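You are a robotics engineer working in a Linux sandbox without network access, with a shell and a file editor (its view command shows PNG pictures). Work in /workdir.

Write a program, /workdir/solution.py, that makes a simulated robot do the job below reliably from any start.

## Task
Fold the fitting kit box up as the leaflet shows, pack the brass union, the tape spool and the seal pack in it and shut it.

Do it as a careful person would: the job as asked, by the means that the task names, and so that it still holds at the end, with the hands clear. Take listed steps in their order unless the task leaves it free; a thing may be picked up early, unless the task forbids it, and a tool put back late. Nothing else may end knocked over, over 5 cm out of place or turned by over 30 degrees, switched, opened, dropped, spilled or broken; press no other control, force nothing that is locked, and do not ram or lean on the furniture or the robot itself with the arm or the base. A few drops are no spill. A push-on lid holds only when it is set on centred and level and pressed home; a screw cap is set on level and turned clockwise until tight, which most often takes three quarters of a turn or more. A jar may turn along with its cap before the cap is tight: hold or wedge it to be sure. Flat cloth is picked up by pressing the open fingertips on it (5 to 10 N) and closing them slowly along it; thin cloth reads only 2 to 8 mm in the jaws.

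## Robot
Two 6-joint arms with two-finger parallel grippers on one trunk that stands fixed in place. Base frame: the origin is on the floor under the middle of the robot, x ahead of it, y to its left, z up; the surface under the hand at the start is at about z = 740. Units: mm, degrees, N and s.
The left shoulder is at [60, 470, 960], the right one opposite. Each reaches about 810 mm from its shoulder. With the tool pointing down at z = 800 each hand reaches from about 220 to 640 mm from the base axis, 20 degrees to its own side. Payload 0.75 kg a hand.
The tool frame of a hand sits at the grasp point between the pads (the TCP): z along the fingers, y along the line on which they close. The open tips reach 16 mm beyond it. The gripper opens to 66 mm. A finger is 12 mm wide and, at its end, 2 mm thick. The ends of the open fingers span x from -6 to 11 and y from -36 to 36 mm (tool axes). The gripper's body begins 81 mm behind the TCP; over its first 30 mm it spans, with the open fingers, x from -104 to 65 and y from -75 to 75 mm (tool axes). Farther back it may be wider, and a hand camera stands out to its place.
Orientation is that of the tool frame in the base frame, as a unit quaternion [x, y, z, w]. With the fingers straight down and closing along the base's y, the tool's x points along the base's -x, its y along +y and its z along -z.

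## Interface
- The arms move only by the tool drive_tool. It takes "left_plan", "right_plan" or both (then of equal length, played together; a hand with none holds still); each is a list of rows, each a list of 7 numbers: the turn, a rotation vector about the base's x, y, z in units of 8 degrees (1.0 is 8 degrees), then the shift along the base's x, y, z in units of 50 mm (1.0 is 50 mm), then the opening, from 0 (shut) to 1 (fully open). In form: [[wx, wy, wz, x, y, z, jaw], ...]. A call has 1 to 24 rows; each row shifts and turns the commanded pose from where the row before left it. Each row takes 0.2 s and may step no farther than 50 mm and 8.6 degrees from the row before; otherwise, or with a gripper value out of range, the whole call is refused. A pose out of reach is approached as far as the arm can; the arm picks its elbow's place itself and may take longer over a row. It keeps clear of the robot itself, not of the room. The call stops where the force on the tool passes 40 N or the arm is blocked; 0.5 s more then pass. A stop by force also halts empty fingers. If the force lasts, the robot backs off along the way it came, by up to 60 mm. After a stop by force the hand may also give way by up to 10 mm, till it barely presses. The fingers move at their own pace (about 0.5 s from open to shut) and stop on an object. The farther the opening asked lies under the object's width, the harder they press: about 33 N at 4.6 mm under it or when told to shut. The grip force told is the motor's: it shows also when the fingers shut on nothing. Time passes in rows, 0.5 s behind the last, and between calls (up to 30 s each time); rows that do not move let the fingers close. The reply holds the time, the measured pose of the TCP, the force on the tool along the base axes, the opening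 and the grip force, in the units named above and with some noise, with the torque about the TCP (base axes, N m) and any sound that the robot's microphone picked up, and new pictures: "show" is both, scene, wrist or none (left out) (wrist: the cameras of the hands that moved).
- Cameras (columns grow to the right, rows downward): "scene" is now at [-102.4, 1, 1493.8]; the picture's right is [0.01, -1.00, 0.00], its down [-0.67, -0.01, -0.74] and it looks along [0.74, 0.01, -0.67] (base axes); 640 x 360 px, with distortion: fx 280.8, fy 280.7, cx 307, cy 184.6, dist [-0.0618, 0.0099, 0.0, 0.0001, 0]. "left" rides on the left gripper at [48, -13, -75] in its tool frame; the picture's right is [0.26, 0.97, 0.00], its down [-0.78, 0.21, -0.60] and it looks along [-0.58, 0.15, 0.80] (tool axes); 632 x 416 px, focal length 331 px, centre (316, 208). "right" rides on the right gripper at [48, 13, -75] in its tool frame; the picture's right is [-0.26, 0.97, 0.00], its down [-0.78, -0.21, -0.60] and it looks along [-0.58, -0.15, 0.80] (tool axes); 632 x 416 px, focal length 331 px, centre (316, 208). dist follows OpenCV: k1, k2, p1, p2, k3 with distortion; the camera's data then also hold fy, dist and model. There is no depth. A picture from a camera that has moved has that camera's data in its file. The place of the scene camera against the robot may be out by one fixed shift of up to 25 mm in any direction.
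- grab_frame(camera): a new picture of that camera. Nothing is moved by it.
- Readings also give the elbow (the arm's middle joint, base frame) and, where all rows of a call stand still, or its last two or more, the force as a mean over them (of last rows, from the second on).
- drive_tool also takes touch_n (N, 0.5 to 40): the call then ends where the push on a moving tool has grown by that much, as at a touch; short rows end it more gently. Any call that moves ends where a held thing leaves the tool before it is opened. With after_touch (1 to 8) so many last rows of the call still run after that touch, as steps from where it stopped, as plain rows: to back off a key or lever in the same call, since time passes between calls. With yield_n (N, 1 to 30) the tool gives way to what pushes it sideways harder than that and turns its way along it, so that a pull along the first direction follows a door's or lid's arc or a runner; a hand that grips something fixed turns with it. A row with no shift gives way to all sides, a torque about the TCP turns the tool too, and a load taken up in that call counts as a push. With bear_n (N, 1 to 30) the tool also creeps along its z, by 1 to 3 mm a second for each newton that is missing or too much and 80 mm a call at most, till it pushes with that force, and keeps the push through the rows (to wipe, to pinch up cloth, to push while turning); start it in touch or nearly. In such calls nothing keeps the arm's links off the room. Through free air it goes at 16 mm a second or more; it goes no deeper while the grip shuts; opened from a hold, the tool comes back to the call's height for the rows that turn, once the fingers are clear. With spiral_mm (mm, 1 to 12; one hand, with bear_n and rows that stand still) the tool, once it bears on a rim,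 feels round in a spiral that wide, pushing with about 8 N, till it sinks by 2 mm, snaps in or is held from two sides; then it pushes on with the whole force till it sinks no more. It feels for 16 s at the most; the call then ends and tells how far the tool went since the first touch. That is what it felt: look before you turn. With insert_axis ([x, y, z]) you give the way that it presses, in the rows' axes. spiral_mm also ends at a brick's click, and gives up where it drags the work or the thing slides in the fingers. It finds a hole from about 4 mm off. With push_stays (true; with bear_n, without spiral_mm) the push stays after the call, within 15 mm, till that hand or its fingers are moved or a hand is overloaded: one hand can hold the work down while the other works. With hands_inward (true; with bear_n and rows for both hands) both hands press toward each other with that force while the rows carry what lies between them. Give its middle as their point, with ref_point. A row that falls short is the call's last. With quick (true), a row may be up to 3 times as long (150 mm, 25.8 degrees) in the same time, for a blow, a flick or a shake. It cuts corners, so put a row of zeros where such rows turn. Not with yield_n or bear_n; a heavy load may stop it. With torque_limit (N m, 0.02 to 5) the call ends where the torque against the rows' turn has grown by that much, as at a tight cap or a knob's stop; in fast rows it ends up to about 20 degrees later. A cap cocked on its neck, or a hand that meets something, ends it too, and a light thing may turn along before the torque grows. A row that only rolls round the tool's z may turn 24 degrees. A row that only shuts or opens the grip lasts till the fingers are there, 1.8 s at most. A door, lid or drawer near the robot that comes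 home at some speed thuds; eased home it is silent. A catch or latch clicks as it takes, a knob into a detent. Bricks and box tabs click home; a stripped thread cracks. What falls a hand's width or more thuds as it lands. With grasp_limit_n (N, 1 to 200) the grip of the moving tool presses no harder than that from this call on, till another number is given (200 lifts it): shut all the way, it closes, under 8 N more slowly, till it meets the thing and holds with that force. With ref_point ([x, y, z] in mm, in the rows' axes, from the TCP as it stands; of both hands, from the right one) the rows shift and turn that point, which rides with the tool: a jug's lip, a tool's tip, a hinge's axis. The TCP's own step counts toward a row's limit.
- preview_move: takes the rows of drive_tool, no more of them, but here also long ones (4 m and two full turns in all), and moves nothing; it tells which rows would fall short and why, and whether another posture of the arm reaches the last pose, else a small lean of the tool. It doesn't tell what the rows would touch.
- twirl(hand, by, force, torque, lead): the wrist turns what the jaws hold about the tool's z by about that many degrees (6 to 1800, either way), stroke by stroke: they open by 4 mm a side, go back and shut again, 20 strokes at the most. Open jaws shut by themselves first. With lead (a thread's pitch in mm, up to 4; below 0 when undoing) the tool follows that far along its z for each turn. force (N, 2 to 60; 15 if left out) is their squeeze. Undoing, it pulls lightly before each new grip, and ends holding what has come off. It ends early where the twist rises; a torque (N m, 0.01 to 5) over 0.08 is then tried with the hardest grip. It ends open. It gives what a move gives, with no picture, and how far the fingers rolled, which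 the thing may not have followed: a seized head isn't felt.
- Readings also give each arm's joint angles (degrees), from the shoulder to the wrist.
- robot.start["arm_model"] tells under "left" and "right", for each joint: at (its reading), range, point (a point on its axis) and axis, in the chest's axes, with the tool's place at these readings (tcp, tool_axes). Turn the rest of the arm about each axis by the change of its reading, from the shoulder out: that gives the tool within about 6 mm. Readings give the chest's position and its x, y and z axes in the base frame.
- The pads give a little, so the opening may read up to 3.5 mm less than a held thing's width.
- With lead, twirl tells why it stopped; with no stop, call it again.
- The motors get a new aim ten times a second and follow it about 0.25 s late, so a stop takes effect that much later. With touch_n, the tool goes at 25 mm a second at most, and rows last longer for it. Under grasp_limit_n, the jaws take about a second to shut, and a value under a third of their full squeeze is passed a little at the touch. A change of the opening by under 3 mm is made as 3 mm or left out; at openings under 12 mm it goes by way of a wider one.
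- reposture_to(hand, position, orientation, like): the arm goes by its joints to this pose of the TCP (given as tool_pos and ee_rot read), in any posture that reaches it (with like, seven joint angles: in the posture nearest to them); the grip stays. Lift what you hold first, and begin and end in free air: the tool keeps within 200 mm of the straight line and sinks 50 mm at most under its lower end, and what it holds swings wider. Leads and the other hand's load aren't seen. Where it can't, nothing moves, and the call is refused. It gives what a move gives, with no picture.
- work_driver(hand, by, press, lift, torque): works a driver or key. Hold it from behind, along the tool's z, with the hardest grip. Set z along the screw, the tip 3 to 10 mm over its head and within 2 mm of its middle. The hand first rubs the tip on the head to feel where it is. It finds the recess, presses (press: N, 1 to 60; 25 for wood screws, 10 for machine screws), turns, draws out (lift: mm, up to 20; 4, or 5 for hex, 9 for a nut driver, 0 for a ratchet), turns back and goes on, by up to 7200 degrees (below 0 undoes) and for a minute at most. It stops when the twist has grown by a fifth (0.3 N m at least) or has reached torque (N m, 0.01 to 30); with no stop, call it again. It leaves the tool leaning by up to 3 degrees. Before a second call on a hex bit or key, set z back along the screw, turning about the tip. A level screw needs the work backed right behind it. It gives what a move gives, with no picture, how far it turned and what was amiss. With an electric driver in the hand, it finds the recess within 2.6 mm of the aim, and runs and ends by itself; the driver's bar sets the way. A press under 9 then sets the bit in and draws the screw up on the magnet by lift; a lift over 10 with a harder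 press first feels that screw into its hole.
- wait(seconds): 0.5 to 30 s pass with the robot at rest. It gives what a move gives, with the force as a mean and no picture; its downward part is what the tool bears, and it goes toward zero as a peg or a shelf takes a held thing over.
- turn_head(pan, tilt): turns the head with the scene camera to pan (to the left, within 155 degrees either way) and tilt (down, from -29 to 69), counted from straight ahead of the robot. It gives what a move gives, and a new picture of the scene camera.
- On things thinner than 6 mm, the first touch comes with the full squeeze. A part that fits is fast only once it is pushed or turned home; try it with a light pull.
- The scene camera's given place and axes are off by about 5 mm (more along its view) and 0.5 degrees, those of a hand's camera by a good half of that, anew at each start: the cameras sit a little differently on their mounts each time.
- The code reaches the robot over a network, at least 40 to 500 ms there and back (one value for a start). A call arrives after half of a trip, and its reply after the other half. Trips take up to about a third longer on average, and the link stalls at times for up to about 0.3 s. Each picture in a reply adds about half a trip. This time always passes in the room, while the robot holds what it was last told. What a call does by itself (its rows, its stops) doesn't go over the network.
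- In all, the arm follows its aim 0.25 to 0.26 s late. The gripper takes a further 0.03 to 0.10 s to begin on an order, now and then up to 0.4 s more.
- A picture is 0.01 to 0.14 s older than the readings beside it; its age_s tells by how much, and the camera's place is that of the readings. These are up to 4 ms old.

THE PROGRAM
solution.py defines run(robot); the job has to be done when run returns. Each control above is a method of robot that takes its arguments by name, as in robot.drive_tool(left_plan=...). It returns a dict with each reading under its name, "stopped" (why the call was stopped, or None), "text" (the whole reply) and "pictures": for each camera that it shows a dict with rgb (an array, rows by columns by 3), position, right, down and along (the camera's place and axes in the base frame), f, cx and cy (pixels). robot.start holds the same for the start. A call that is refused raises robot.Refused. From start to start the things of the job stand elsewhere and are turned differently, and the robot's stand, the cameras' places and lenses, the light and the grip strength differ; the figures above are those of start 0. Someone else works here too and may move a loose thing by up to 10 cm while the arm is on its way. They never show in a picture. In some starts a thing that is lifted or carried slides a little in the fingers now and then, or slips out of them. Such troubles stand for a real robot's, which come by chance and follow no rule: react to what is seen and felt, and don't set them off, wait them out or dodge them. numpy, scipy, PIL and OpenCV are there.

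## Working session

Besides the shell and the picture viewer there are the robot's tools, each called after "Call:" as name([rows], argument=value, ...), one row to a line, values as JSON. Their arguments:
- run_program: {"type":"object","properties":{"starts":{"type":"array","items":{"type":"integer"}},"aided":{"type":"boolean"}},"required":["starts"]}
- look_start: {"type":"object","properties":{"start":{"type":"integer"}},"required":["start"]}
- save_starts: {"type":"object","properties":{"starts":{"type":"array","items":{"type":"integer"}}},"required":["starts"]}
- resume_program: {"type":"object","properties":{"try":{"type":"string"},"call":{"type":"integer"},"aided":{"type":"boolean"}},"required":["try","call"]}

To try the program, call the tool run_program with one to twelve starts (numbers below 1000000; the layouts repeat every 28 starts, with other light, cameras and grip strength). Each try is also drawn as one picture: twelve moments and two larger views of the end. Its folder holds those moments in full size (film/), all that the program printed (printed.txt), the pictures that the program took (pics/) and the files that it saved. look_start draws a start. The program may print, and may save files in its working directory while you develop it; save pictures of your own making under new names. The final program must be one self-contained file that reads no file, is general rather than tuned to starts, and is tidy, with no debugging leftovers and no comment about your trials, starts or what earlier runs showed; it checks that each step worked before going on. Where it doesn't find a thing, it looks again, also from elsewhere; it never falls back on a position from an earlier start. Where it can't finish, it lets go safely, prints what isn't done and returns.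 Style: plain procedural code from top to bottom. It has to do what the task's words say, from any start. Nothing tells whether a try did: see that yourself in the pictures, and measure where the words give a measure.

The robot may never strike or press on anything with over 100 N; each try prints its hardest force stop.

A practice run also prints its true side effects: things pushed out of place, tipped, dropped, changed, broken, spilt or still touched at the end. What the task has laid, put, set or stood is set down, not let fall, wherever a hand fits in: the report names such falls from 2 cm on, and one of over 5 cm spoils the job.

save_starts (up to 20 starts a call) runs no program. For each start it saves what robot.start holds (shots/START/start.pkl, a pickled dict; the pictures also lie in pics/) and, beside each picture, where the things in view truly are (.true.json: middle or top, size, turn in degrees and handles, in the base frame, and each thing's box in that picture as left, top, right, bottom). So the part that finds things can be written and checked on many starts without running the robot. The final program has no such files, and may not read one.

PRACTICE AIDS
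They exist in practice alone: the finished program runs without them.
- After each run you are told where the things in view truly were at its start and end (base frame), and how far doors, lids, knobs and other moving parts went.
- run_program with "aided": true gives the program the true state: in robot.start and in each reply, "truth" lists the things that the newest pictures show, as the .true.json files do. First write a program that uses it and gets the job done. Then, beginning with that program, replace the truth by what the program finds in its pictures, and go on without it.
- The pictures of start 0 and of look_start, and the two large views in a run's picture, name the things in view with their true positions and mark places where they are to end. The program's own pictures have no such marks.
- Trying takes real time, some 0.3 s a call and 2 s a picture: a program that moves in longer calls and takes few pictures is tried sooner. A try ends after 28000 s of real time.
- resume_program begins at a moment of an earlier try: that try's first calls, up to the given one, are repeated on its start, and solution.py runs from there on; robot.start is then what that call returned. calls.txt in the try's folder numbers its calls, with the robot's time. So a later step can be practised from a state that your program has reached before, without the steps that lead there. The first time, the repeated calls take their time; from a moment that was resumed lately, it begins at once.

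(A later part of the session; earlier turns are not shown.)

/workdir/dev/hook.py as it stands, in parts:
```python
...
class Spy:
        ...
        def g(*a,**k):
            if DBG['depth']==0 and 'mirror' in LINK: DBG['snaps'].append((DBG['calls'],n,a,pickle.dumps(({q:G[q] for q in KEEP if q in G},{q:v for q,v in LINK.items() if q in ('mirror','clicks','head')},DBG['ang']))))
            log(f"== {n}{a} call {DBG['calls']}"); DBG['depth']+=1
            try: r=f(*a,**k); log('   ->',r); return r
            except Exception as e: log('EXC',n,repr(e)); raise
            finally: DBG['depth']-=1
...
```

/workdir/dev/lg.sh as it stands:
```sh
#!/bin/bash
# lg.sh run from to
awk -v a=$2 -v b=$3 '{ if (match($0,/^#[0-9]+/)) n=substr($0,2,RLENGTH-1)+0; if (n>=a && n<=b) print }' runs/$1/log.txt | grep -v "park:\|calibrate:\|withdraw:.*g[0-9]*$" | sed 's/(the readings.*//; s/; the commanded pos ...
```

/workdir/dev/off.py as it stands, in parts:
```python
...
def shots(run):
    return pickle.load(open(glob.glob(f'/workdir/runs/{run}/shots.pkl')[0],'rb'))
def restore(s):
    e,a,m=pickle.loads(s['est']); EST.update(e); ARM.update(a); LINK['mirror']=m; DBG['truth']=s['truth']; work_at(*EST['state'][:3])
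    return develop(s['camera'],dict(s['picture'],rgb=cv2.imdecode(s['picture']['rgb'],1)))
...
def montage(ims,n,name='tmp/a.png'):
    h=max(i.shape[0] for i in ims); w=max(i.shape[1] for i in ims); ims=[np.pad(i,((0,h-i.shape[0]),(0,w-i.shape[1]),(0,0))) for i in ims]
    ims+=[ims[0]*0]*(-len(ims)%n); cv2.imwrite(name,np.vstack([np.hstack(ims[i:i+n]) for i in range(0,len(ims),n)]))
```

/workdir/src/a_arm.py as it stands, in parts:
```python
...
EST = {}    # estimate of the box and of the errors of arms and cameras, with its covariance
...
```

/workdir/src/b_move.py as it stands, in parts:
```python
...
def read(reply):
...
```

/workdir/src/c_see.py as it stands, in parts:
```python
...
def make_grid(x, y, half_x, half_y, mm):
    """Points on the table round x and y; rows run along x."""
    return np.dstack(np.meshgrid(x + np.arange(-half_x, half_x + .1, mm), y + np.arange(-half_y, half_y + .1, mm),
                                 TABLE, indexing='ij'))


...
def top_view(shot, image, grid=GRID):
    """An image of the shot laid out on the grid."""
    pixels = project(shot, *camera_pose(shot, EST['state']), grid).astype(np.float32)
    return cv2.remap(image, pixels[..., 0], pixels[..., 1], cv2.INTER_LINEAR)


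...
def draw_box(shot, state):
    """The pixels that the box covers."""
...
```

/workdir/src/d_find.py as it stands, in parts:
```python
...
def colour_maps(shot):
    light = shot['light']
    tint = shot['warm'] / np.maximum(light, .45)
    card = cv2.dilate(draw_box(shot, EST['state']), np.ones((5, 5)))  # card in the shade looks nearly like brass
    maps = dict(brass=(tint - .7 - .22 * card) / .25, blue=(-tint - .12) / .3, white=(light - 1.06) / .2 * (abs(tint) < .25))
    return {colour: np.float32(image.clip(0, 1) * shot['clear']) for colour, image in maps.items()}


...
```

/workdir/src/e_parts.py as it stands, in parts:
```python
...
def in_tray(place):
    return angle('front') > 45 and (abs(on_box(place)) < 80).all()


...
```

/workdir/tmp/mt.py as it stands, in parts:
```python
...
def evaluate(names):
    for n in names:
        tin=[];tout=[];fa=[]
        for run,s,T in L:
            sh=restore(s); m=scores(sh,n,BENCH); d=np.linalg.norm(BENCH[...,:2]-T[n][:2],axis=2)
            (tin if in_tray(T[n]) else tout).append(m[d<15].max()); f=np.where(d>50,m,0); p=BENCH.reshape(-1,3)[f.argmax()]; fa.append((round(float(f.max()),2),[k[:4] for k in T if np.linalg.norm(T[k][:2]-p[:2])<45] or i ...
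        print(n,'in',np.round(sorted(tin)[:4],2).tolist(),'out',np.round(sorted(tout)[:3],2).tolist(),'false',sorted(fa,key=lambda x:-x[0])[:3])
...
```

View /workdir/runs/059_start11/film.png

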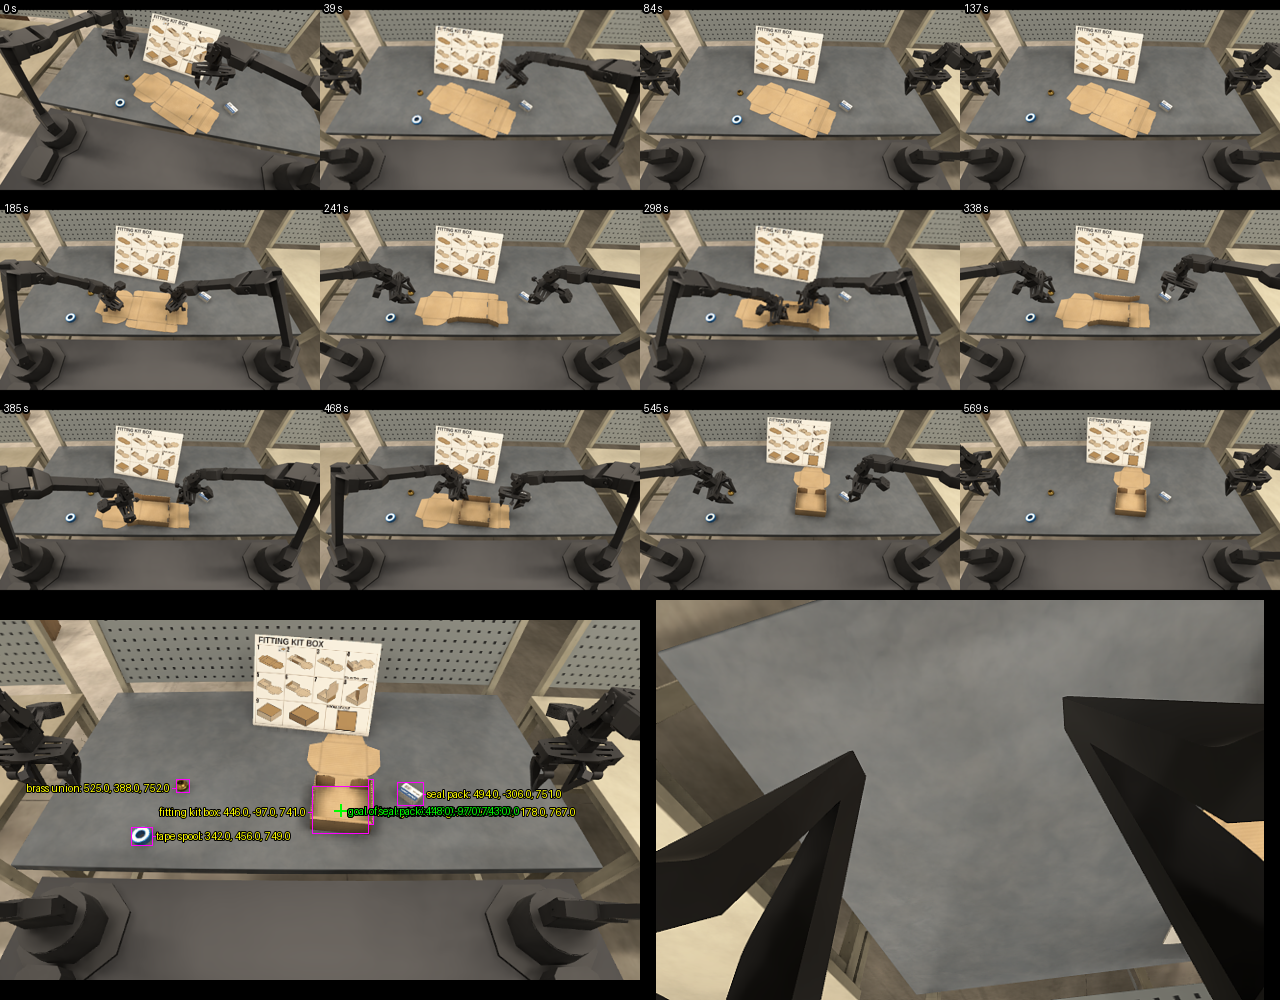

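```bash
cd /workdir; dev/lg.sh 059_start11 180 220 220
```

```text
#180 fit left 0.00 at 387 12 187 err [2.9 3.1 0.3] s+93/89 e--95/90 e-+95/91
#180 fit scene 0.98 at 388 14 187 err [3.8 5.1 0.4] s+94/89 e--95/90 e-+95/91
#182 492s raise_front:1127 l[4 -45 47] e[4 -3 -7] g56 r[0 40 3] e[-1 0 -0] g0 Fr22 box[4 5 -1] top=91 front=90 inner=12 e+-=90
#183 waited box[4 4 -0] top=92 inner=10
#184 498s raise_front:1130 l[0 -58 78] e[0 0 -0] g56 r[0 40 3] e[-1 0 -0] g0 box[4 4 -0] top=64 inner=3 front=77
#185 500s roll_inner_wall:1141 l[0 -46 51] e[0 -3 -3] g53 r[0 40 3] e[-1 0 -0] g0 box[4 4 -0] top=92 inner=13 front=79 e--=91 e+-=92 s-=90 s+=90
STOP row 4 (right hand): the held thing left the
#187 503s roll_inner_wall:1141 l[-1 -46 38] e[-1 0 1] g42 r[0 40 3] e[-1 0 -0] g0 box[4 4 -0] top=85 inner=37 front=87 e--=95 s-=92
STOP row 4 (right hand): the held thing left the
#189 507s roll_inner_wall:1141 l[-1 -57 25] e[-1 1 0] g27 r[0 40 3] e[-1 0 -0] g0 box[4 4 -0] inner=52 front=89 top=97 e--=90 e+-=90
#190 508s roll_inner_wall:1141 l[-1 -68 23] e[-1 6 3] g19 r[0 40 3] e[-1 0 -0] g0 box[4 4 -0] inner=63
#191 511s pinch_inner_wall:1149 l[0 -83 16] e[0 1 2] g27 r[0 40 3] e[-1 0 -0] g0 box[4 4 -0] inner=58
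#192 513s pinch_inner_wall:1151 l[0 -83 16] e[0 1 2] g16 r[0 40 3] e[-1 0 -0] g0 box[4 4 -0] inner=93 front=90 top=75 s-=90 s+=89
#193 515s pinch_inner_wall:1156 l[-1 -86 14] e[-1 -3 0] g10 r[0 40 3] e[-2 0 -0] g0 Fr23 box[4 4 -0] inner=112 top=66
#194 516s pinch_inner_wall:1149 l[0 -83 15] e[0 1 1] g19 r[0 40 3] e[-2 0 -0] g0 box[4 4 -0] inner=92 front=89 top=76
#195 518s pinch_inner_wall:1151 l[0 -83 15] e[0 1 1] g8 r[-1 40 3] e[-2 0 -0] g0 Fr22 box[3 5 -0] inner=111 front=90 top=69
#196 520s pinch_inner_wall:1159 l[1 -89 16] e[1 1 2] g26 r[-1 40 3] e[-2 0 -0] g0 box[3 4 -0] inner=93 front=88 top=71
#197 524s lock_tabs:1168 l[1 -81 18] e[1 -2 -2] g12 r[4 42 117] e[3 2 -3] g0 box[3 -0 -0] inner=104 front=90
#198 525s lock_tabs:1171 l[1 -81 17] e[1 -2 -1] g10 box[3 0 -0] inner=109 top=70
#199 527s lock_tabs:1171 l[1 -81 16] e[1 -2 -2] g10 box[3 1 -0]
#200 528s lock_tabs:1171 l[1 -81 14] e[1 -2 -4] g10 box[3 1 -0]
SOUND ['heard: click, click']
#201 530s lock_tabs:1171 l[3 -85 4] e[3 -6 -14] g8 box[4 -3 -0] inner=100 top=81
#202 533s lock_tabs:1178 l[2 -88 3] e[0 -3 -0] g26 r[-2 202 146] e[-2 2 -4] g0 box[4 -0 -0] inner=98
#204 540s lock_tabs:1185 l[4 -78 51] e[4 -1 -4] g8 Fl24 box[-71 -74 89] top=82 front=90
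#205 542s withdraw:341 l[4 -78 116] e[4 -1 -4] g8 r[1 202 149] e[1 2 -1] g0 box[-70 -74 89]t2 top=81 front=90 back=-3 lid=-2
#206 544s withdraw:346 l[-17 -267 159] e[-2 -1 -1] g66 r[56 289 161] e[3 -1 1] g66 box[-68 -75 89] back=0
#207 fit scene 0.00 at 388 14 187 err [-58.4 -82.9 -89.3] top90/81 inner90/98 s+94/89 e+-86/90 s-86/90 e--95/90 e-+95/91
#208 fit scene 0.00 at 388 14 187 err [-58.4 -82.9 -89.3] top90/81 inner90/98 s+94/89 e+-86/90 s-86/90 e--95/90 e-+95/91
#208 fit scene 0.14 at 783 285 143 err [ 337. 188. -133.3] top90/81 inner90/98 s+94/89 e+-86/90 s-86/90 e--95/90 e-+95/91
EXC fold_front RuntimeError('the box is not in sight, or not in the shape it should have')
#209 548s let_go:876 l[-17 -268 159] e[0 -1 0] g66 r[57 289 161] e[1 0 -0] g66 box[-68 -75 89]
#210 550s let_go:883 l[-17 -268 159] e[0 -1 0] g66 box[-68 -75 89]
#211 552s let_go:883 r[57 289 161] e[0 0 0] g66 box[-68 -75 89]
#212 554s let_go:889 l[-15 -269 219] e[2 -2 -0] g66 r[62 316 215] e[2 0 1] g66 box[-68 -75 89]
#214 fit scene 0.14 at 783 285 143 err [ 337.1 188. -133.2] top90/81 inner90/98 s+94/89 e+-86/90 s-86/90 e--95/90 e-+95/91
#215 fit scene 0.14 at 783 285 143 err [ 337.1 188. -133.2] top90/81 inner90/98 s+94/89 e+-86/90 s-86/90 e--95/90 e-+95/91
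#215 fit scene 0.19 at 666 144 103 err [ 220.1 47. -173.2] top90/81 inner90/98 s+94/89 e+-86/90 s-86/90 e--95/90 e-+95/91
#216 563s let_go:876 l[30 -495 259] e[0 0 -0] g66 r[152 500 262] e[1 0 -0] g66 box[-68 -75 89]
#217 564s let_go:883 l[30 -495 259] e[0 -1 -0] g66 box[-68 -75 89]
#218 566s let_go:883 r[152 501 262] e[0 0 -0] g66 box[-68 -75 89]
#219 567s let_go:889 l[30 -495 259] e[0 0 -1] g66 r[152 501 262] e[0 0 -0] g66 box[-68 -75 89]
END 220 calls {'top': 81, 's+': 89, 'e+-': 90, 'e++': 89, 's-': 90, 'e--': 90, 'e-+': 91, 'inner': 98, 'front': 90, 'back': 0, 'lid': -2} joint errors [ 1.2 -0. 0.2 -5.5 -0.4 -0.5 0.5 0.1 -0.3 -0.3 -1.4 -2.1]
```

```bash
cd /workdir; cat dev/hook.py 2>/dev/null || ls dev; cat dev/off.py
```

```text
# ================================================================ DEBUG HOOK
import pickle,base64,sys,time,traceback
np.set_printoptions(linewidth=220,suppress=True,precision=1)
SH={'inner wall':'inner','wall top':'top','front wall':'front','right front ear':('ear',1,-1),'left front ear':('ear',-1,-1),'right back ear':('ear',1,1),'left back ear':('ear',-1,1),'right side':('side',1),'left side':('side',-1),'right lid wing':('wing',1),'left lid wing':('wing',-1),'back wall':'back','lid':'lid','lid flap':'flap'}
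DBG=dict(calls=0,ang={},truth={},snaps=[],shots=[],f=None,depth=0,items={})
def short(k): return k if isinstance(k,str) else k[0][0]+''.join('+' if v>0 else '-' for v in k[1:])
def log(*a):
    if DBG['f'] is None: DBG['f']=open('log.txt','w')
    print(' '.join(' '.join(map(str,a)).split()),file=DBG['f'],flush=True)
def ints(v): return ' '.join(f'{x:.0f}' for x in v).replace('-0 ','0 ')
def true_box():
    T=DBG['truth']
    if 'fitting kit box' not in T: return None
    A=[0j]; B=[complex(*T['fitting kit box']['centre'][:2])]
    for n,p in {'front wall':-81.5j,'back wall':81.5j,'right side':81.5,'left side':-81.5}.items():
        if 'fitting kit box '+n in T: A.append(p); B.append(complex(*T['fitting kit box '+n]['pivot'][:2]))
    A=np.array(A);B=np.array(B); z=((B-B.mean())*np.conj(A-A.mean())).sum()+3000*np.exp(1j*np.radians(T['fitting kit box']['yaw'])); z/=abs(z); c=B.mean()-z*A.mean()
    x=np.array([c.real,c.imag,np.degrees(np.angle(z))%360])
    return x if LINK['mirror'][1,1]>0 else np.array([x[0],-x[1],(180-x[2])%360])
def news():
    s=''; T=DBG['truth']; b=true_box(); mir=LINK['mirror'][1,1]
    if b is not None:
        d=FRAME['axes'].T@(np.r_[b[:2],0]-FRAME['origin']); y=wrap(b[2]-heading(FRAME['axes'][:,0])); t=T['fitting kit box']
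        if FRAME['origin'][0] and max(abs(d[0]),abs(d[1]),abs(y),t['tilt'],t['centre'][2]-741.5)>1.6: s+=f" box[{d[0]:.0f} {d[1]:.0f} {y:.0f}]"+(f"t{t['tilt']}" if t['tilt'] else '')
    for n,x in T.items():
        if 'now' in x:
            k=SH[n[16:]]
            if mir<0 and not isinstance(k,str): k=(k[0],-k[1],*k[2:])
            if abs(x['now']-DBG['ang'].get(k,0))>.9: s+=f" {short(k)}={x['now']:.0f}"; DBG['ang'][k]=x['now']
        if n in PARTS:
            p=np.r_[x['centre'],x['tilt']]*[1,mir,1,1]
            if abs(p-DBG['items'].get(n,0)).max()>2.5: s+=f" {n[:5]}[{ints(p)}]"; DBG['items'][n]=p
    return s
class Spy:
    def __init__(s,robot): s.r=robot; s.start=robot.start; s.Refused=robot.Refused; s.see(robot.start)
    def see(s,r):
        if 'truth' in r: DBG['truth']={x['name']:x for x in r['truth']}
    def __getattr__(s,n):
        def f(**k):
            r=getattr(s.r,n)(**k); DBG['calls']+=1; s.see(r)
            extra=[l for l in r['text'].split('\n') if l.startswith(('heard','sound'))]
            if extra: log('  SOUND',extra)
            if r.get('stopped'): log('  STOP',r['stopped'][11:].replace('the force on the tool passed its limit at','force')[:44])
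            return r
        return f
def caller():
    f=sys._getframe(2); return f'{f.f_code.co_name}:{f.f_lineno}'
def wrap_all():
    G=globals(); go0,fit0,wait0,develop0=G['go'],G['fit'],G['wait'],G['develop']
    def go(*a,**k):
        hands=[h for h in SIDE if ARM[h]['rows']]; who=caller()
        try: return go0(*a,**k)
        finally:
            s=f"#{DBG['calls']} {LINK['reply']['time_s']:.0f}s {who}"
            for h in hands: s+=f" {h[0]}[{ints(tip_at(h))}] e[{ints(tip_at(h)-tip_at(h,'aim'))}] g{ARM[h]['width']:.0f}"
            for h in SIDE:
                F=np.linalg.norm(LINK['reply'][real_name(h)+'_wrist_force'])
                if F>22: s+=f" F{h[0]}{F:.0f}"
            log(s+news())
    def wait(t):
        wait0(t); s=news()
        if s: log(f"#{DBG['calls']} waited"+s)
    def fit(shot,*a):
        r=fit0(shot,*a); b=true_box(); x=EST['state']
        if a: log(f"  fingers {r:.2f}")
        else: log(f"  #{DBG['calls']} fit {shot['camera']} {r:.2f} at {ints(x[:3])}"+('' if b is None else f" err {np.r_[x[:2]-b[:2],wrap(x[2]-b[2])]} "+' '.join(f"{short(k)}{x[i]:.0f}/{DBG['ang'].get(k,0):.0f}" for k,i in HINGE.items() if abs(x[i]-DBG['ang'].get(k,0))>3)))
        return r
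    def develop(camera,picture):
        DBG['shots'].append(dict(call=DBG['calls'],camera=camera,est=pickle.dumps((EST,ARM,LINK['mirror'])),truth=DBG['truth'],picture=dict(picture,rgb=cv2.imencode('.png',picture['rgb'])[1])))
        return develop0(camera,picture)
    spot0=G['spot_in_hand']
    def spot_in_hand(h):
        r=spot0(h); log('  spot',ints(r)); return r
    match0=G['match_part']
    def match_part(shot,name,grid):
        r=match0(shot,name,grid); t=DBG['truth'].get(name); log(f"  match {shot['camera']} {name} {r[0]:.2f} [{ints(r[1:])}]"+(f" err {ints(r[1:3]-np.array(t['centre'][:2])*[1,LINK['mirror'][1,1]])}" if t else '')); return r
    G.update(spot_in_hand=spot_in_hand,match_part=match_part,go=go,fit=fit,wait=wait,develop=develop)
    def traced(n,f):
        def g(*a,**k):
            if DBG['depth']==0 and 'mirror' in LINK: DBG['snaps'].append((DBG['calls'],n,a,pickle.dumps(({q:G[q] for q in KEEP if q in G},{q:v for q,v in LINK.items() if q in ('mirror','clicks','head')},DBG['ang']))))
            log(f"== {n}{a} call {DBG['calls']}"); DBG['depth']+=1
            try: r=f(*a,**k); log('   ->',r); return r
            except Exception as e: log('EXC',n,repr(e)); raise
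            finally: DBG['depth']-=1
        return g
    for n in TRACE:
        if n in G: G[n]=traced(n,G[n])
KEEP=('ARM','FRAME','EST','FOUND')
TRACE='get_ready move_aside drag_blank fold_side fold_ear fold_front raise_back fold_wing crease_wing fold_flap pack shut_lid'.split()
run0=globals().get('run')
def run(robot):
    wrap_all(); robot=Spy(robot)
    try:
        if STATE:
            DBG['calls'],blob=pickle.loads(base64.b64decode(STATE)); g,mirror,DBG['ang']=pickle.loads(blob)
            for q,v in g.items(): globals()[q].update(v)
            LINK.update(robot=robot,**mirror); read(robot.start)
        (globals().get('main') or run0)(robot)
    except Exception: log(traceback.format_exc()); print(traceback.format_exc()[-400:])
    finally:
        log('END',DBG['calls'],'calls',{short(k):round(v) for k,v in DBG['ang'].items()},'joint errors',EST['state'][17:29])
        pickle.dump(DBG['snaps'],open('snaps.pkl','wb')); pickle.dump(DBG['shots'],open('shots.pkl','wb'))
"""offline helpers"""
import pickle,json,sys,time,glob
exec(''.join(open(f).read() for f in sorted(glob.glob('/workdir/src/*.py'))))
exec(open('/workdir/dev/hook.py').read().split('run0=')[0])
def shots(run):
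    return pickle.load(open(glob.glob(f'/workdir/runs/{run}/shots.pkl')[0],'rb'))
def restore(s):
    e,a,m=pickle.loads(s['est']); EST.update(e); ARM.update(a); LINK['mirror']=m; DBG['truth']=s['truth']; work_at(*EST['state'][:3])
    return develop(s['camera'],dict(s['picture'],rgb=cv2.imdecode(s['picture']['rgb'],1)))
def overlay(shot,scale=1):
    im=(shot['rgb']*110).clip(0,255).astype('u1')[...,::-1].copy(); im[shot['clear']==0]//=2; im=cv2.resize(im,None,fx=scale,fy=scale)
    for u in card_edges(shot,EST['state'])[0](EST['state']): cv2.circle(im,tuple(np.int32(((u+.5)*scale-.5)*16)),16,(0,0,255),-1,shift=4)
    return im
def montage(ims,n,name='tmp/a.png'):
    h=max(i.shape[0] for i in ims); w=max(i.shape[1] for i in ims); ims=[np.pad(i,((0,h-i.shape[0]),(0,w-i.shape[1]),(0,0))) for i in ims]
    ims+=[ims[0]*0]*(-len(ims)%n); cv2.imwrite(name,np.vstack([np.hstack(ims[i:i+n]) for i in range(0,len(ims),n)]))
```

```bash
cd /workdir; for s in 14 25 9 6 7 8 23; do echo "## $s"; grep "lock_tabs\|SOUND" runs/059_start$s/log.txt | cut -c1-140; done
```

```text
## 14
#161 390s lock_tabs:1168 l[2 -81 19] e[2 -2 -1] g12 r[3 40 116] e[2 1 -4] g0 box[-3 -2 0]t1 inner=104 front=90 top=70
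#162 392s lock_tabs:1171 l[1 -81 17] e[1 -2 -1] g10 box[-3 -1 0] inner=108
#163 393s lock_tabs:1171 l[2 -81 16] e[2 -2 -2] g10 box[-3 -1 0]
#164 394s lock_tabs:1171 l[2 -82 12] e[2 -3 -6] g10 box[-3 -1 0]
SOUND ['heard: click, click']
#165 396s lock_tabs:1171 l[4 -84 4] e[4 -5 -14] g9 box[-2 -4 -0] inner=100 top=80
#166 398s lock_tabs:1178 l[3 -86 3] e[-1 -2 -0] g26 r[1 202 147] e[1 2 -3] g0 box[-2 -1 -0] inner=99
#168 405s lock_tabs:1185 l[-1 -78 54] e[-1 -1 -1] g0 Fl26 top=89 inner=90 front=90 e+-=90
## 25
#187 465s lock_tabs:1168 l[3 -82 17] e[3 -3 -3] g8 r[1 39 115] e[1 1 -5] g0 box[-1 -5 0] inner=110 front=90
#188 467s lock_tabs:1171 l[2 -83 16] e[2 -4 -2] g8 box[-1 -5 0]
#189 468s lock_tabs:1171 l[2 -83 16] e[2 -4 -2] g8 box[-1 -5 0]
#190 469s lock_tabs:1171 l[2 -83 16] e[2 -4 -2] g8 Fl25 box[-1 -5 0] inner=108 top=72
#191 471s lock_tabs:1171 l[2 -83 16] e[2 -4 -2] g8 Fl29 box[-1 -5 0] inner=106 top=74
#192 473s lock_tabs:1178 l[4 -85 13] e[1 -2 -2] g26 r[1 204 149] e[1 4 -1] g0 box[-0 -6 0] inner=104
SOUND ['heard: click, click']
#194 481s lock_tabs:1185 l[0 -78 55] e[0 -1 -0] g0 Fl28 box[-0 -6 0] top=89 inner=90 e--=90 s-=89
## 9
#178 434s lock_tabs:1168 l[0 -81 19] e[0 -2 -1] g12 r[3 39 116] e[2 0 -4] g0 inner=104 front=90 top=70
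#179 436s lock_tabs:1171 l[0 -81 17] e[0 -2 -1] g11 inner=107
#180 437s lock_tabs:1171 l[0 -81 15] e[0 -2 -3] g10
SOUND ['heard: click, click']
#181 439s lock_tabs:1171 l[2 -85 4] e[2 -6 -14] g9 box[1 -3 -0] inner=100 top=80
#182 441s lock_tabs:1178 l[1 -85 3] e[0 0 -2] g26 r[0 201 149] e[0 1 -1] g0 box[1 -3 -0] inner=99
#184 448s lock_tabs:1185 l[-2 -78 53] e[-2 -1 -2] g0 Fl26 box[1 -3 -0] top=95 inner=85
## 6
#151 385s lock_tabs:1168 l[0 -82 18] e[0 -3 -2] g9 r[0 39 118] e[-1 0 -2] g0 box[-2 1 -0] e-+=90
#152 386s lock_tabs:1171 l[0 -81 17] e[0 -2 -1] g9 box[-2 1 -0] top=71
#153 388s lock_tabs:1171 l[1 -81 16] e[1 -2 -2] g9 box[-2 1 -0] inner=102 top=78
SOUND ['heard: click, click']
#154 389s lock_tabs:1171 l[1 -81 14] e[1 -2 -4] g9 box[-2 1 -0] inner=100 top=80
#155 391s lock_tabs:1178 l[0 -82 12] e[0 -1 -1] g26 r[0 199 149] e[0 -1 -1] g0 box[-2 1 -0]
#157 399s lock_tabs:1185 l[0 -78 54] e[0 -1 -1] g0 Fl25 box[-2 1 -0] top=90 inner=89
## 7
#158 374s lock_tabs:1168 l[1 -80 17] e[1 -1 -3] g9 r[2 42 116] e[0 2 -4] g0 box[-3 -2 0]
#159 376s lock_tabs:1171 l[1 -81 17] e[1 -2 -1] g9 box[-3 -2 0]
#160 377s lock_tabs:1171 l[1 -81 15] e[1 -2 -3] g9 box[-3 -2 0] inner=106 top=75
#161 378s lock_tabs:1171 l[1 -81 11] e[1 -2 -7] g9 box[-3 -2 0] inner=105 top=76
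#162 379s lock_tabs:1171 l[2 -81 7] e[2 -2 -11] g9 box[-3 -2 0] top=77
#163 381s lock_tabs:1178 l[3 -82 5] e[1 -1 -2] g27 r[0 201 145] e[0 1 -5] g0 box[-3 -3 0] inner=103
SOUND ['heard: click, click']
#165 389s lock_tabs:1185 l[0 -78 52] e[0 -1 -3] g0 Fl23 box[-2 -10 0] top=89 inner=91
## 8
#216 555s lock_tabs:1168 l[2 -82 17] e[2 -3 -3] g8 r[3 41 117] e[2 2 -3] g0 box[1 -4 0] top=78
#217 556s lock_tabs:1171 l[2 -82 17] e[2 -3 -1] g8 box[1 -4 0]
#218 558s lock_tabs:1171 l[2 -82 16] e[2 -3 -2] g8 box[1 -4 0]
SOUND ['heard: click, click']
#219 559s lock_tabs:1171 l[2 -82 16] e[2 -3 -2] g8 Fl22 box[1 -4 0] inner=100 top=80
#220 562s lock_tabs:1178 l[1 -82 15] e[0 -1 -1] g27 r[1 200 147] e[1 0 -3] g0 box[1 -4 0] inner=99
#222 570s lock_tabs:1185 l[-1 -77 54] e[-1 0 -1] g0 Fl26 box[1 -4 0] top=90 inner=89
## 23
#168 403s lock_tabs:1168 l[1 -84 18] e[1 -5 -2] g12 r[1 41 117] e[0 2 -3] g0 box[-4 -9 -0] inner=104 front=90 top=71
#169 404s lock_tabs:1171 l[0 -84 17] e[0 -5 -1] g11 box[-4 -8 -0] inner=107 top=70
#170 406s lock_tabs:1171 l[0 -84 16] e[0 -5 -2] g11 box[-4 -8 -0]
#171 407s lock_tabs:1171 l[0 -84 13] e[0 -5 -5] g11 box[-4 -8 -0]
#172 408s lock_tabs:1171 l[1 -84 9] e[1 -5 -9] g11 box[-4 -8 -0] inner=108
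#173 410s lock_tabs:1178 l[2 -87 5] e[1 -3 -4] g26 r[1 200 147] e[1 0 -3] g0 box[-4 -8 -0]
#175 418s lock_tabs:1185 l[-2 -80 56] e[-2 -3 1] g0 Fl32 box[-4 -8 -0]
#176 421s lock_tabs:1185 l[43 -80 56] e[-2 -3 1] g0 Fl30 box[-3 -8 -0]
#177 425s lock_tabs:1185 l[-44 -81 56] e[1 -4 1] g0 Fl31 box[-4 -8 -0]
#204 480s lock_tabs:1168 l[1 -81 18] e[1 -2 -2] g12 r[0 38 119] e[0 0 -1] g0 box[-2 -6 0] inner=105 front=90
#205 482s lock_tabs:1171 l[1 -82 18] e[1 -3 -0] g10 box[-2 -6 0] inner=108
#206 483s lock_tabs:1171 l[1 -82 18] e[1 -3 -0] g10 box[-2 -6 0]
#207 484s lock_tabs:1171 l[1 -82 15] e[1 -3 -3] g10 box[-2 -6 0]
#208 485s lock_tabs:1171 l[1 -81 12] e[1 -2 -6] g10 box[-2 -6 0]
#209 488s lock_tabs:1178 l[2 -82 11] e[0 -1 -1] g26 r[3 199 151] e[3 -1 1] g0 box[-2 -6 0]
#211 495s lock_tabs:1185 l[-2 -78 56] e[-2 -1 1] g0 Fl27 box[-2 -6 0]
#212 499s lock_tabs:1185 l[44 -77 56] e[-1 0 1] g0 Fl29 box[-2 -6 0]
#213 503s lock_tabs:1185 l[-45 -79 56] e[0 -2 1] g0 Fl30 box[-2 -6 0]
#232 542s lock_tabs:1168 l[0 -81 19] e[0 -2 -1] g8 r[-1 39 118] e[-1 1 -2] g0 box[-5 -4 0]
#233 544s lock_tabs:1171 l[1 -80 18] e[1 -1 0] g8 box[-5 -4 0]
#234 545s lock_tabs:1171 l[1 -81 18] e[1 -2 -0] g8 box[-5 -4 0] top=71
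#235 546s lock_tabs:1171 l[1 -81 18] e[1 -2 -0] g8 Fl23 box[-5 -4 0] inner=108 top=72
#236 547s lock_tabs:1171 l[1 -80 17] e[1 -1 -1] g8 Fl26 box[-5 -4 0] inner=102 top=79
#237 549s lock_tabs:1178 l[1 -81 17] e[0 -1 0] g26 r[2 201 150] e[2 1 -0] g0 box[-4 -5 -0] inner=99
SOUND ['heard: click, click']
#239 557s lock_tabs:1185 l[0 -78 53] e[0 -1 -2] g0 Fl26 box[-4 -5 -0] top=91 inner=88
```

```bash
cd /workdir; n=$(grep -m1 "== pack" runs/059_start23/log.txt | sed 's/.*call //'); dev/lg.sh 059_start23 $n 420 170 | grep -v "fit scene" | head -120
```

```text
== pack('brass union', set()) call 306
match scene brass union 0.67 [349 411 0] err -5 -4
match scene tape spool 0.64 [514 303 0] err -3 -2
match scene seal pack 0.83 [337 -444 45] err -4 -1
#310 754s pick:836 l[349 413 72] e[0 2 -3] g66
match left brass union 0.76 [352 413 0] err -2 -2
#312 756s pick:845 l[351 413 38] e[-1 0 -2] g66
#313 758s pick:848 l[351 414 4] e[-2 1 -2] g66
#314 760s pick:850 l[351 413 4] e[-2 1 -2] g37
spot 320 152
#316 762s pick:853 l[350 413 22] e[-3 0 -1] g37 brass[353 415 771 0]
spot 319 154
#320 769s pack:1422 l[31 -30 77] e[1 -2 -1] g37 box[-3 -2 1] brass[356 38 826 0]
#322 772s put_down:863 l[30 -28 6] e[1 -2 -0] g37 box[-3 -2 1] brass[357 36 755 0]
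#323 774s put_down:867 l[31 -29 3] e[2 -3 -3] g47 box[-3 -2 1]
-> False
== pack('brass union', {'brass union'}) call 325
match scene brass union 0.38 [355 36 0] err -2 0
match scene brass union 0.40 [355 33 0] err -2 -3
match scene brass union 0.44 [355 33 0] err -2 -3
match scene brass union 0.65 [355 36 0] err -2 0
-> True
== pack('tape spool', {'brass union'}) call 339
match scene tape spool 0.64 [514 300 0] err -3 -5
match scene brass union 0.43 [355 33 0] err -2 -3
match scene seal pack 0.83 [337 -444 45] err -4 -1
#343 801s pick:836 l[514 299 74] e[0 -1 -1] g66
match left tape spool 0.78 [515 303 0] err -2 -2
#345 803s pick:845 l[514 301 40] e[-1 -2 -0] g66
#346 804s pick:848 l[515 303 5] e[-1 -2 0] g66
#347 807s pick:850 l[515 304 4] e[-1 -2 -1] g51
spot 315 148
#349 809s pick:853 l[513 305 20] e[-3 0 -3] g51 tape [515 307 765 1]
spot 315 148
#352 815s pack:1422 l[31 -29 79] e[1 -1 -0] g51 box[-3 -2 1] tape [356 38 824 0]
#354 818s put_down:863 l[28 -21 22] e[-1 6 14] g51 box[-3 -1 1] tape [359 32 777 3]
#355 820s put_down:867 l[31 -28 6] e[2 -1 -2] g61 box[-2 -2 1] s+=89
-> False
== pack('tape spool', {'tape spool', 'brass union'}) call 357
match scene tape spool 0.53 [367 30 0] err 11 -2
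-> True
== pack('seal pack', {'tape spool', 'brass union'}) call 359
match scene seal pack 0.83 [337 -444 45] err -4 -1
match scene brass union 0.00 [121 -597 0] err -236 -631
match scene tape spool 0.54 [370 30 0] err 14 -2
#363 832s pick:836 r[337 -445 73] e[0 -1 -2] g66
match right seal pack 0.85 [336 -446 48] err -5 -3
#365 837s pick:845 r[336 -446 38] e[0 0 -2] g66
#366 839s pick:848 r[336 -447 4] e[0 -1 -2] g66
#367 841s pick:850 r[335 -447 3] e[-2 -1 -3] g41
spot 373 149
#369 843s pick:853 r[335 -447 23] e[-1 0 -0] g41 seal [341 -443 771 0]
spot 373 149
#373 851s pack:1422 r[29 36 77] e[-1 0 -0] g41 box[-3 -1 1] seal [359 -24 825 0]
#375 854s put_down:863 r[30 38 6] e[-1 1 0] g41 box[-3 -1 0] brass[356 47 755 0] tape [358 15 768 90] seal [358 -25 754 0]
#376 856s put_down:867 r[31 38 3] e[0 2 -3] g51 box[-3 -1 0]
-> False
== pack('seal pack', {'tape spool', 'seal pack', 'brass union'}) call 378
match scene seal pack 0.73 [364 0 18] err 6 25
-> True
== shut_lid() call 380
#381 869s hover:934 l[0 -122 107] e[0 -2 -3] g66 r[1 349 218] e[1 -1 -2] g0 box[-3 -1 0]
#383 fit left 0.65 at 381 10 184 err [-5. -1.5 -0.3] flap55/62 e+-86/90 e--96/90 e-+96/89
#384 873s shut_lid:1468 l[-1 -85 41] e[-1 0 -1] g66 r[0 246 86] e[0 0 -2] g0 box[-5 -1 0]
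#385 876s shut_lid:1473 l[-1 -84 41] e[-1 1 -1] g66 r[1 83 153] e[1 0 0] g0 box[-5 1 1] lid=7 back=87
#386 878s shut_lid:1481 l[0 -83 41] e[0 2 -1] g66 r[2 59 125] e[2 -1 -1] g6 box[-5 1 1] lid=20 back=90
#387 880s shut_lid:1481 l[0 -83 42] e[0 2 -0] g66 r[3 50 104] e[3 -4 0] g32 box[-5 2 1] seal [359 -28 754 0] lid=35
#388 881s shut_lid:1481 l[-1 -82 42] e[-1 3 -0] g66 r[3 44 99] e[3 -4 0] g51 box[-5 2 0] top=90 lid=43 w-=86
#389 882s shut_lid:1481 l[0 -82 42] e[0 3 -0] g66 r[2 37 93] e[2 -4 0] g64 box[-5 2 1] lid=51 w-=88
#390 884s shut_lid:1481 l[-1 -82 40] e[-1 3 -2] g66 r[2 31 79] e[2 -1 -2] g65 box[-5 3 1] lid=65
#391 886s shut_lid:1492 l[0 -82 123] e[0 1 -1] g66 r[2 31 78] e[2 -1 -2] g65 box[-5 -3 1] brass[355 50 755 0] tape [357 18 769 90] seal [359 -23 754 0] lid=63
#392 890s shut_lid:1497 l[3 -63 84] e[3 4 -0] g66 r[1 26 77] e[1 -3 2] g64 box[-6 -6 0] brass[356 54 755 0] tape [358 22 769 90] seal [359 -20 754 0] flap=121 lid=65
#393 891s shut_lid:1502 l[8 -67 55] e[8 7 -1] g66 r[1 21 69] e[1 -5 4] g65 box[-7 -7 -0] lid=74
#394 893s shut_lid:1505 r[1 20 65] e[1 -5 3] g65 box[-6 -8 0] flap=129 lid=78
#395 895s shut_lid:1510 l[1 -169 130] e[1 1 -0] g66 r[3 23 56] e[3 -2 -6] g65 box[-6 -8 -1] brass[356 57 755 0] tape [357 25 768 90] seal [358 -17 754 0] back=87 lid=91 f
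#396 897s shut_lid:1515 r[2 22 55] e[2 -2 1] g65 box[-6 -9 -1]
#397 waited box[-7 -9 -0] back=88 lid=90 flap=90
#398 903s withdraw:341 l[2 -169 130] e[2 1 -0] g66 r[0 45 119] e[0 1 -1] g64 box[-7 -9 -0] back=87 lid=91 flap=88
#399 905s withdraw:346 l[-6 -268 160] e[0 2 -0] g66 r[28 289 160] e[-1 0 0] g64 box[-6 -9 -0]
-> True
END 401 calls {'s+': 89, 'e+-': 90, 'e++': 89, 's-': 90, 'e--': 90, 'e-+': 89, 'front': 89, 'back': 87, 'inner': 89, 'top': 90, 'lid': 91, 'w+': 95, 'flap': 88, 'w-': 88}
```

```bash
cd /workdir; grep -B6 "not firmly\|slipped out" runs/05[5-9]*/log.txt | grep -v "match\|fit " | cut -c6-190 | head -70
```

```text
058_start25/log.txt-#33 82s pick:827 l[365 275 2] e[-3 0 -4] g37
058_start25/log.txt-spot 322 164
058_start25/log.txt-#35 84s pick:830 l[365 275 21] e[-2 0 -2] g37 brass[368 275 771 0]
058_start25/log.txt-spot 324 164
058_start25/log.txt-STOP stopped in row 8 (left hand): the held thing left the tool; the commanded pose is now the
058_start25/log.txt-#38 90s put_down:840 l[496 279 1] e[-3 3 -1] g0 brass[391 273 752 0]
058_start25/log.txt:EXC move_aside RuntimeError('the part has slipped out of the hand')

058_start7/log.txt-#29 63s pick:822 r[283 -222 35] e[-1 -1 -5] g66 seal [247 -293 751 0]
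058_start7/log.txt-#30 65s pick:825 r[282 -221 3] e[-2 -2 -4] g66
058_start7/log.txt-#31 68s pick:827 r[282 -221 3] e[-2 -2 -4] g0
058_start7/log.txt-spot 16 8
058_start7/log.txt-#33 70s pick:830 r[283 -221 20] e[-2 -1 -3] g0
058_start7/log.txt:EXC move_aside RuntimeError('the seal pack is not firmly in the hand')

059_start8/log.txt-#44 107s pick:845 r[505 -245 40] e[0 0 0] g66 seal [414 -245 751 0]
059_start8/log.txt-#45 109s pick:848 r[506 -246 5] e[1 -1 0] g66
059_start8/log.txt-#46 112s pick:850 r[505 -246 3] e[0 -1 -2] g0
059_start8/log.txt-spot 0 0
059_start8/log.txt-#48 115s pick:853 r[503 -247 20] e[-2 -2 -3] g0
059_start8/log.txt:EXC move_aside RuntimeError('the seal pack is not firmly in the hand')
```

```bash
cd /workdir; grep -h "match" runs/059*/log.txt | awk '{n=$3; s=$5; e=sqrt($(NF-1)^2+$NF^2); k=$2=="scene"?"scene":"hand"; if ($0 ~ /err/) printf "%s %s %s %s\n", k, n, (e<20?"true":"false"), s}' | sort | awk '{k=$1" "$2" "$3; a[k]=a[k]" "$4} END {for (k in a) print k": "a[k]}' | sort | cut -c1-260; cat tmp/mt3.py
```

```text
hand brass true:  0.69 0.71 0.73 0.74 0.75 0.75 0.76 0.76 0.76 0.76 0.77 0.77
hand seal true:  0.84 0.85 0.85 0.85 0.85 0.85 0.85 0.85 0.85 0.85 0.85 0.86 0.86 0.86
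hand tape true:  0.78 0.78 0.78 0.78 0.78 0.78 0.78 0.79 0.79 0.81
scene brass false:  0.00
scene brass true:  0.38 0.40 0.43 0.44 0.58 0.60 0.60 0.62 0.64 0.64 0.65 0.66 0.66 0.67 0.67 0.67 0.67 0.68 0.68 0.69 0.69 0.70 0.70 0.70 0.70 0.70 0.71 0.71 0.72 0.72 0.72 0.72 0.72 0.72 0.72 0.72 0.72 0.73 0.73 0.73 0.73 0.73 0.73 0.74 0.74 0.74 0.74 0.75 0
scene seal false:  0.73
scene seal true:  0.65 0.66 0.72 0.80 0.80 0.80 0.80 0.80 0.82 0.82 0.82 0.82 0.82 0.83 0.83 0.83 0.83 0.83 0.84 0.84 0.84 0.85 0.85 0.85 0.86 0.86 0.86 0.86 0.86 0.86 0.86 0.86 0.87 0.87 0.87 0.87 0.87 0.87 0.87 0.87 0.87 0.88 0.88 0.88 0.89 0.90 0.90 0.90 0.
scene tape true:  0.53 0.54 0.54 0.55 0.56 0.56 0.57 0.57 0.58 0.58 0.59 0.59 0.63 0.64 0.64 0.64 0.64 0.64 0.64 0.65 0.65 0.65 0.66 0.66 0.66 0.66 0.66 0.66 0.66 0.66 0.66 0.67 0.67 0.67 0.67 0.67 0.67 0.68 0.68 0.70 0.70 0.70 0.71 0.71 0.71 0.71 0.71 0.73 0.
exec(open('tmp/mt.py').read().split('np.set_printoptions(precision=2)')[0])
pattern=part_pattern; evaluate(PARTS)
```

```bash
cd /workdir; cat tmp/mt.py; cat > tmp/v1.py <<'E'
exec(open('dev/off.py').read())
ims=[]
for run,calls in (('059_start23',(327,330,336,341,358,379)),):
    S=shots(run)
    print([ (s['call'],s['camera']) for s in S if s['call']>320])
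    for s in S:
        if s['call']>320 and s['camera']=='scene' and len(ims)<16:
            sh=restore(s); g=make_grid(385,10,110,110,1)+9*Z
            im=top_view(sh,(sh['rgb']*110).clip(0,255).astype('u1'),g)[...,::-1]
            m=top_view(sh,colour_maps(sh)['brass'],g)
            ims+= [im,np.dstack([m*255]*3).astype('u1')]
montage(ims,4)
E
python3 tmp/v1.py
```

```text
exec(open('/workdir/dev/off.py').read())
import os
if not os.path.exists('tmp/mt.pkl'):
    L=[]
    for run in sorted(glob.glob('runs/05[5-8]*')):
        S=shots(run[5:]); seen=set()
        for s in S:
            sh=restore(s); T={n:np.array(s['truth'][n]['centre'])*[1,LINK['mirror'][1,1],1] for n in PARTS if n in s['truth']}
            key=(s['camera'],tuple(np.round(np.ravel(list(T.values()))/8)))
            if s['camera']=='scene' and s['call']>20 and len(T)==3 and key not in seen and all(np.linalg.norm(tip_at(h)-from_base(300,500*SIDE[h],260))<30 for h in SIDE) and EST['state'][HINGE['lid']]<30:
                seen.add(key); L.append((run[5:],s,T))
    pickle.dump(L,open('tmp/mt.pkl','wb'))
L=pickle.load(open('tmp/mt.pkl','rb'))
def scores(shot,name,grid):
    mm=grid[1,0,0]-grid[0,0,0]; views={c:top_view(shot,im,grid+PARTS[name][0]*Z) for c,im in colour_maps(shot).items()}; best=0
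    for yaw in np.arange(0,360,3*mm) if name=='seal pack' else [0]:
        pat,win=pattern(name,yaw,mm); sc=1
        for c,f in pat.items():
            en=cv2.filter2D(views[c]**2+.01,-1,np.float32(win)); sc=sc*(cv2.filter2D(views[c],-1,np.float32(f))/np.sqrt(en*f.sum())).clip(0)
        best=np.maximum(best,sc**(1/len(pat)))
    return best
def evaluate(names):
    for n in names:
        tin=[];tout=[];fa=[]
        for run,s,T in L:
            sh=restore(s); m=scores(sh,n,BENCH); d=np.linalg.norm(BENCH[...,:2]-T[n][:2],axis=2)
            (tin if in_tray(T[n]) else tout).append(m[d<15].max()); f=np.where(d>50,m,0); p=BENCH.reshape(-1,3)[f.argmax()]; fa.append((round(float(f.max()),2),[k[:4] for k in T if np.linalg.norm(T[k][:2]-p[:2])<45] or ints(p[:2])))
        print(n,'in',np.round(sorted(tin)[:4],2).tolist(),'out',np.round(sorted(tout)[:3],2).tolist(),'false',sorted(fa,key=lambda x:-x[0])[:3])
def p0(name,yaw,mm):
    p=part_pattern(name,yaw,mm); return p,np.ones_like(list(p.values())[0])
def p1(name,yaw,mm):
    reach=int((PARTS[name][1]+10)/mm)*mm
    x,y=np.moveaxis(make_grid(0,0,reach,reach,mm)[...,:2]@rz(yaw)[:2,:2],2,0); r=np.hypot(x,y); p=part_pattern(name,yaw,mm); p.pop('dark',0)
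    return p,(abs(x)<39)&(abs(y)<29) if name=='seal pack' else r<PARTS[name][1]+10
np.set_printoptions(precision=2)
print(len(L))
for pattern in (p0,p1): evaluate(PARTS)
[(321, 'scene'), (326, 'scene'), (327, 'scene'), (330, 'scene'), (334, 'scene'), (338, 'scene'), (340, 'scene'), (341, 'scene'), (342, 'scene'), (344, 'left'), (348, 'left'), (350, 'left'), (351, 'scene'), (353, 'scene'), (358, 'scene'), (359, 'scene'), (360, 'scene'), (361, 'scene'), (362, 'scene'), (364, 'right'), (368, 'right'), (370, 'right'), (371, 'scene'), (374, 'scene'), (379, 'scene'), (380, 'scene'), (382, 'scene'), (383, 'left'), (400, 'scene'), (401, 'scene')]
```

View /workdir/tmp/a.png

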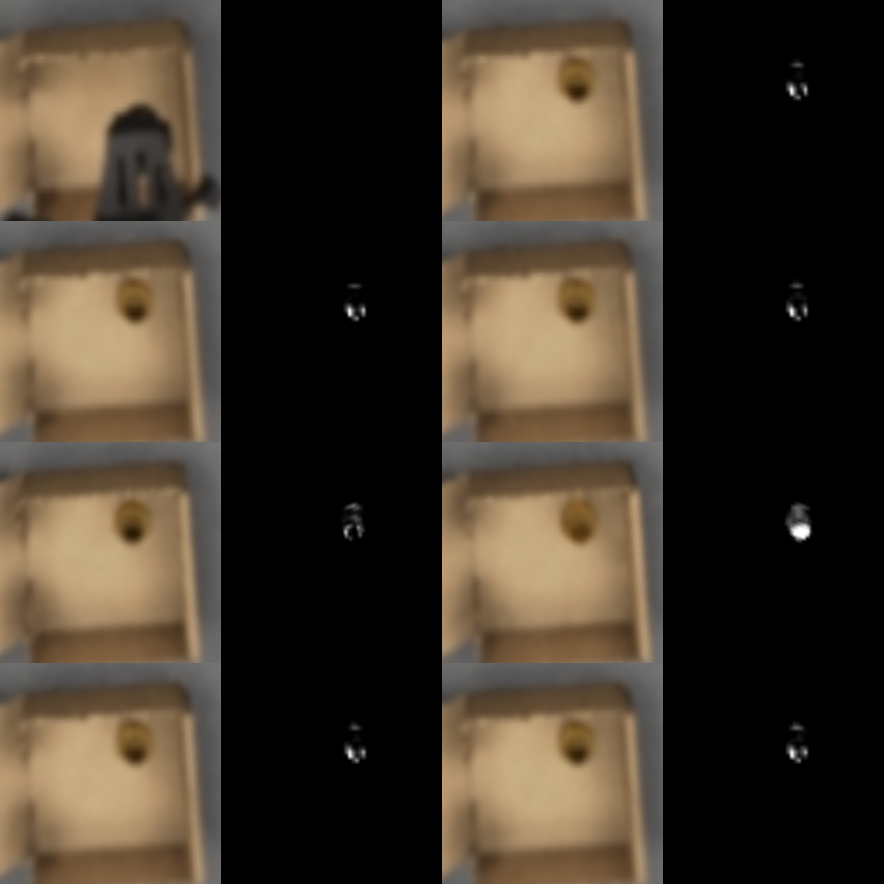

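```bash
cd /workdir; sed -i "s/runs\/05\[5-8\]\*/runs\/05[5-9]*/; s/key=(s\['camera'\],tuple/key=(s['camera'],s['call']\/\/4 if in_tray(T.get('brass union',np.zeros(3))) else 0,tuple/" tmp/mt.py; rm tmp/mt.pkl; cat > tmp/mt4.py <<'E'
exec(open('tmp/mt.py').read().split('def p0')[0])
B=[];C=[]
for run,s,T in L:
    if not in_tray(T['brass union']): continue
    sh=restore(s); g=make_grid(*EST['state'][:2],150,250,2)+12*Z
    im=top_view(sh,sh['rgb'],g); m=top_view(sh,draw_box(sh,EST['state']),g)>.9
    d={n:np.linalg.norm(g[...,:2]-T[n][:2],axis=2) for n in T}
    B.append(im[d['brass union']<14]); C.append(im[m&(d['brass union']>30)&(d['tape spool']>40)&(d['seal pack']>50)][::7])
print(len(L),len(B)); B=np.vstack(B);C=np.vstack(C)
im=np.zeros((500,1000,3),'u1')
for P,col in ((C,(0,120,255)),(B,(0,255,0))):
    l=np.maximum(P.mean(1),.45); a=(P[:,0]-P[:,1])/l; b=(P[:,1]-P[:,2])/l
    im[(499-b*500).clip(0,499).astype(int),(a*500).clip(0,499).astype(int)]=col
    im[(499-b*500).clip(0,499).astype(int),500+(P.mean(1)*250).clip(0,499).astype(int)]=col
for v in range(0,500,50): im[v]=60; im[:,v]=60; im[:,500+v]=60
cv2.imwrite('tmp/a.png',im)
E
python3 tmp/mt4.py
```

```text
115 58
```

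View /workdir/tmp/a.png

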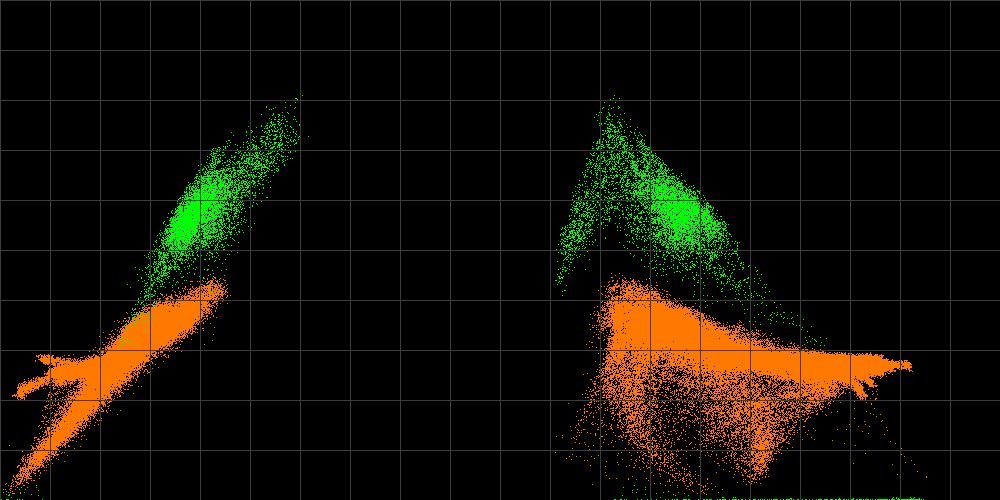

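```bash
cd /workdir; cat > tmp/mt5.py <<'E'
exec(open('tmp/mt.py').read().split('def p0')[0])
pattern=part_pattern
for lo,w in ((.2,.1),(.22,.1),(.2,.15)):
    def colour_maps(shot):
        red,green,blue=np.moveaxis(shot['rgb'],2,0)/np.maximum(shot['light'],.45)
        return dict(brass=np.float32(((green-blue-.55*(red-green)-lo)/w).clip(0,1)*shot['clear']))
    print(lo,w); evaluate(['brass union'])
E
python3 tmp/mt5.py
```

```text
0.2 0.1
brass union in [0.0, 0.0, 0.91, 0.92] out [0.71, 0.71, 0.76] false [(0.77, '256 120'), (0.76, '424 27'), (0.76, '256 120')]
0.22 0.1
brass union in [0.0, 0.0, 0.9, 0.91] out [0.69, 0.7, 0.74] false [(0.69, '334 126'), (0.68, '337 126'), (0.67, '337 126')]
0.2 0.15
brass union in [0.0, 0.0, 0.89, 0.9] out [0.69, 0.69, 0.74] false [(0.71, '256 120'), (0.7, '367 -18'), (0.69, '334 126')]
```

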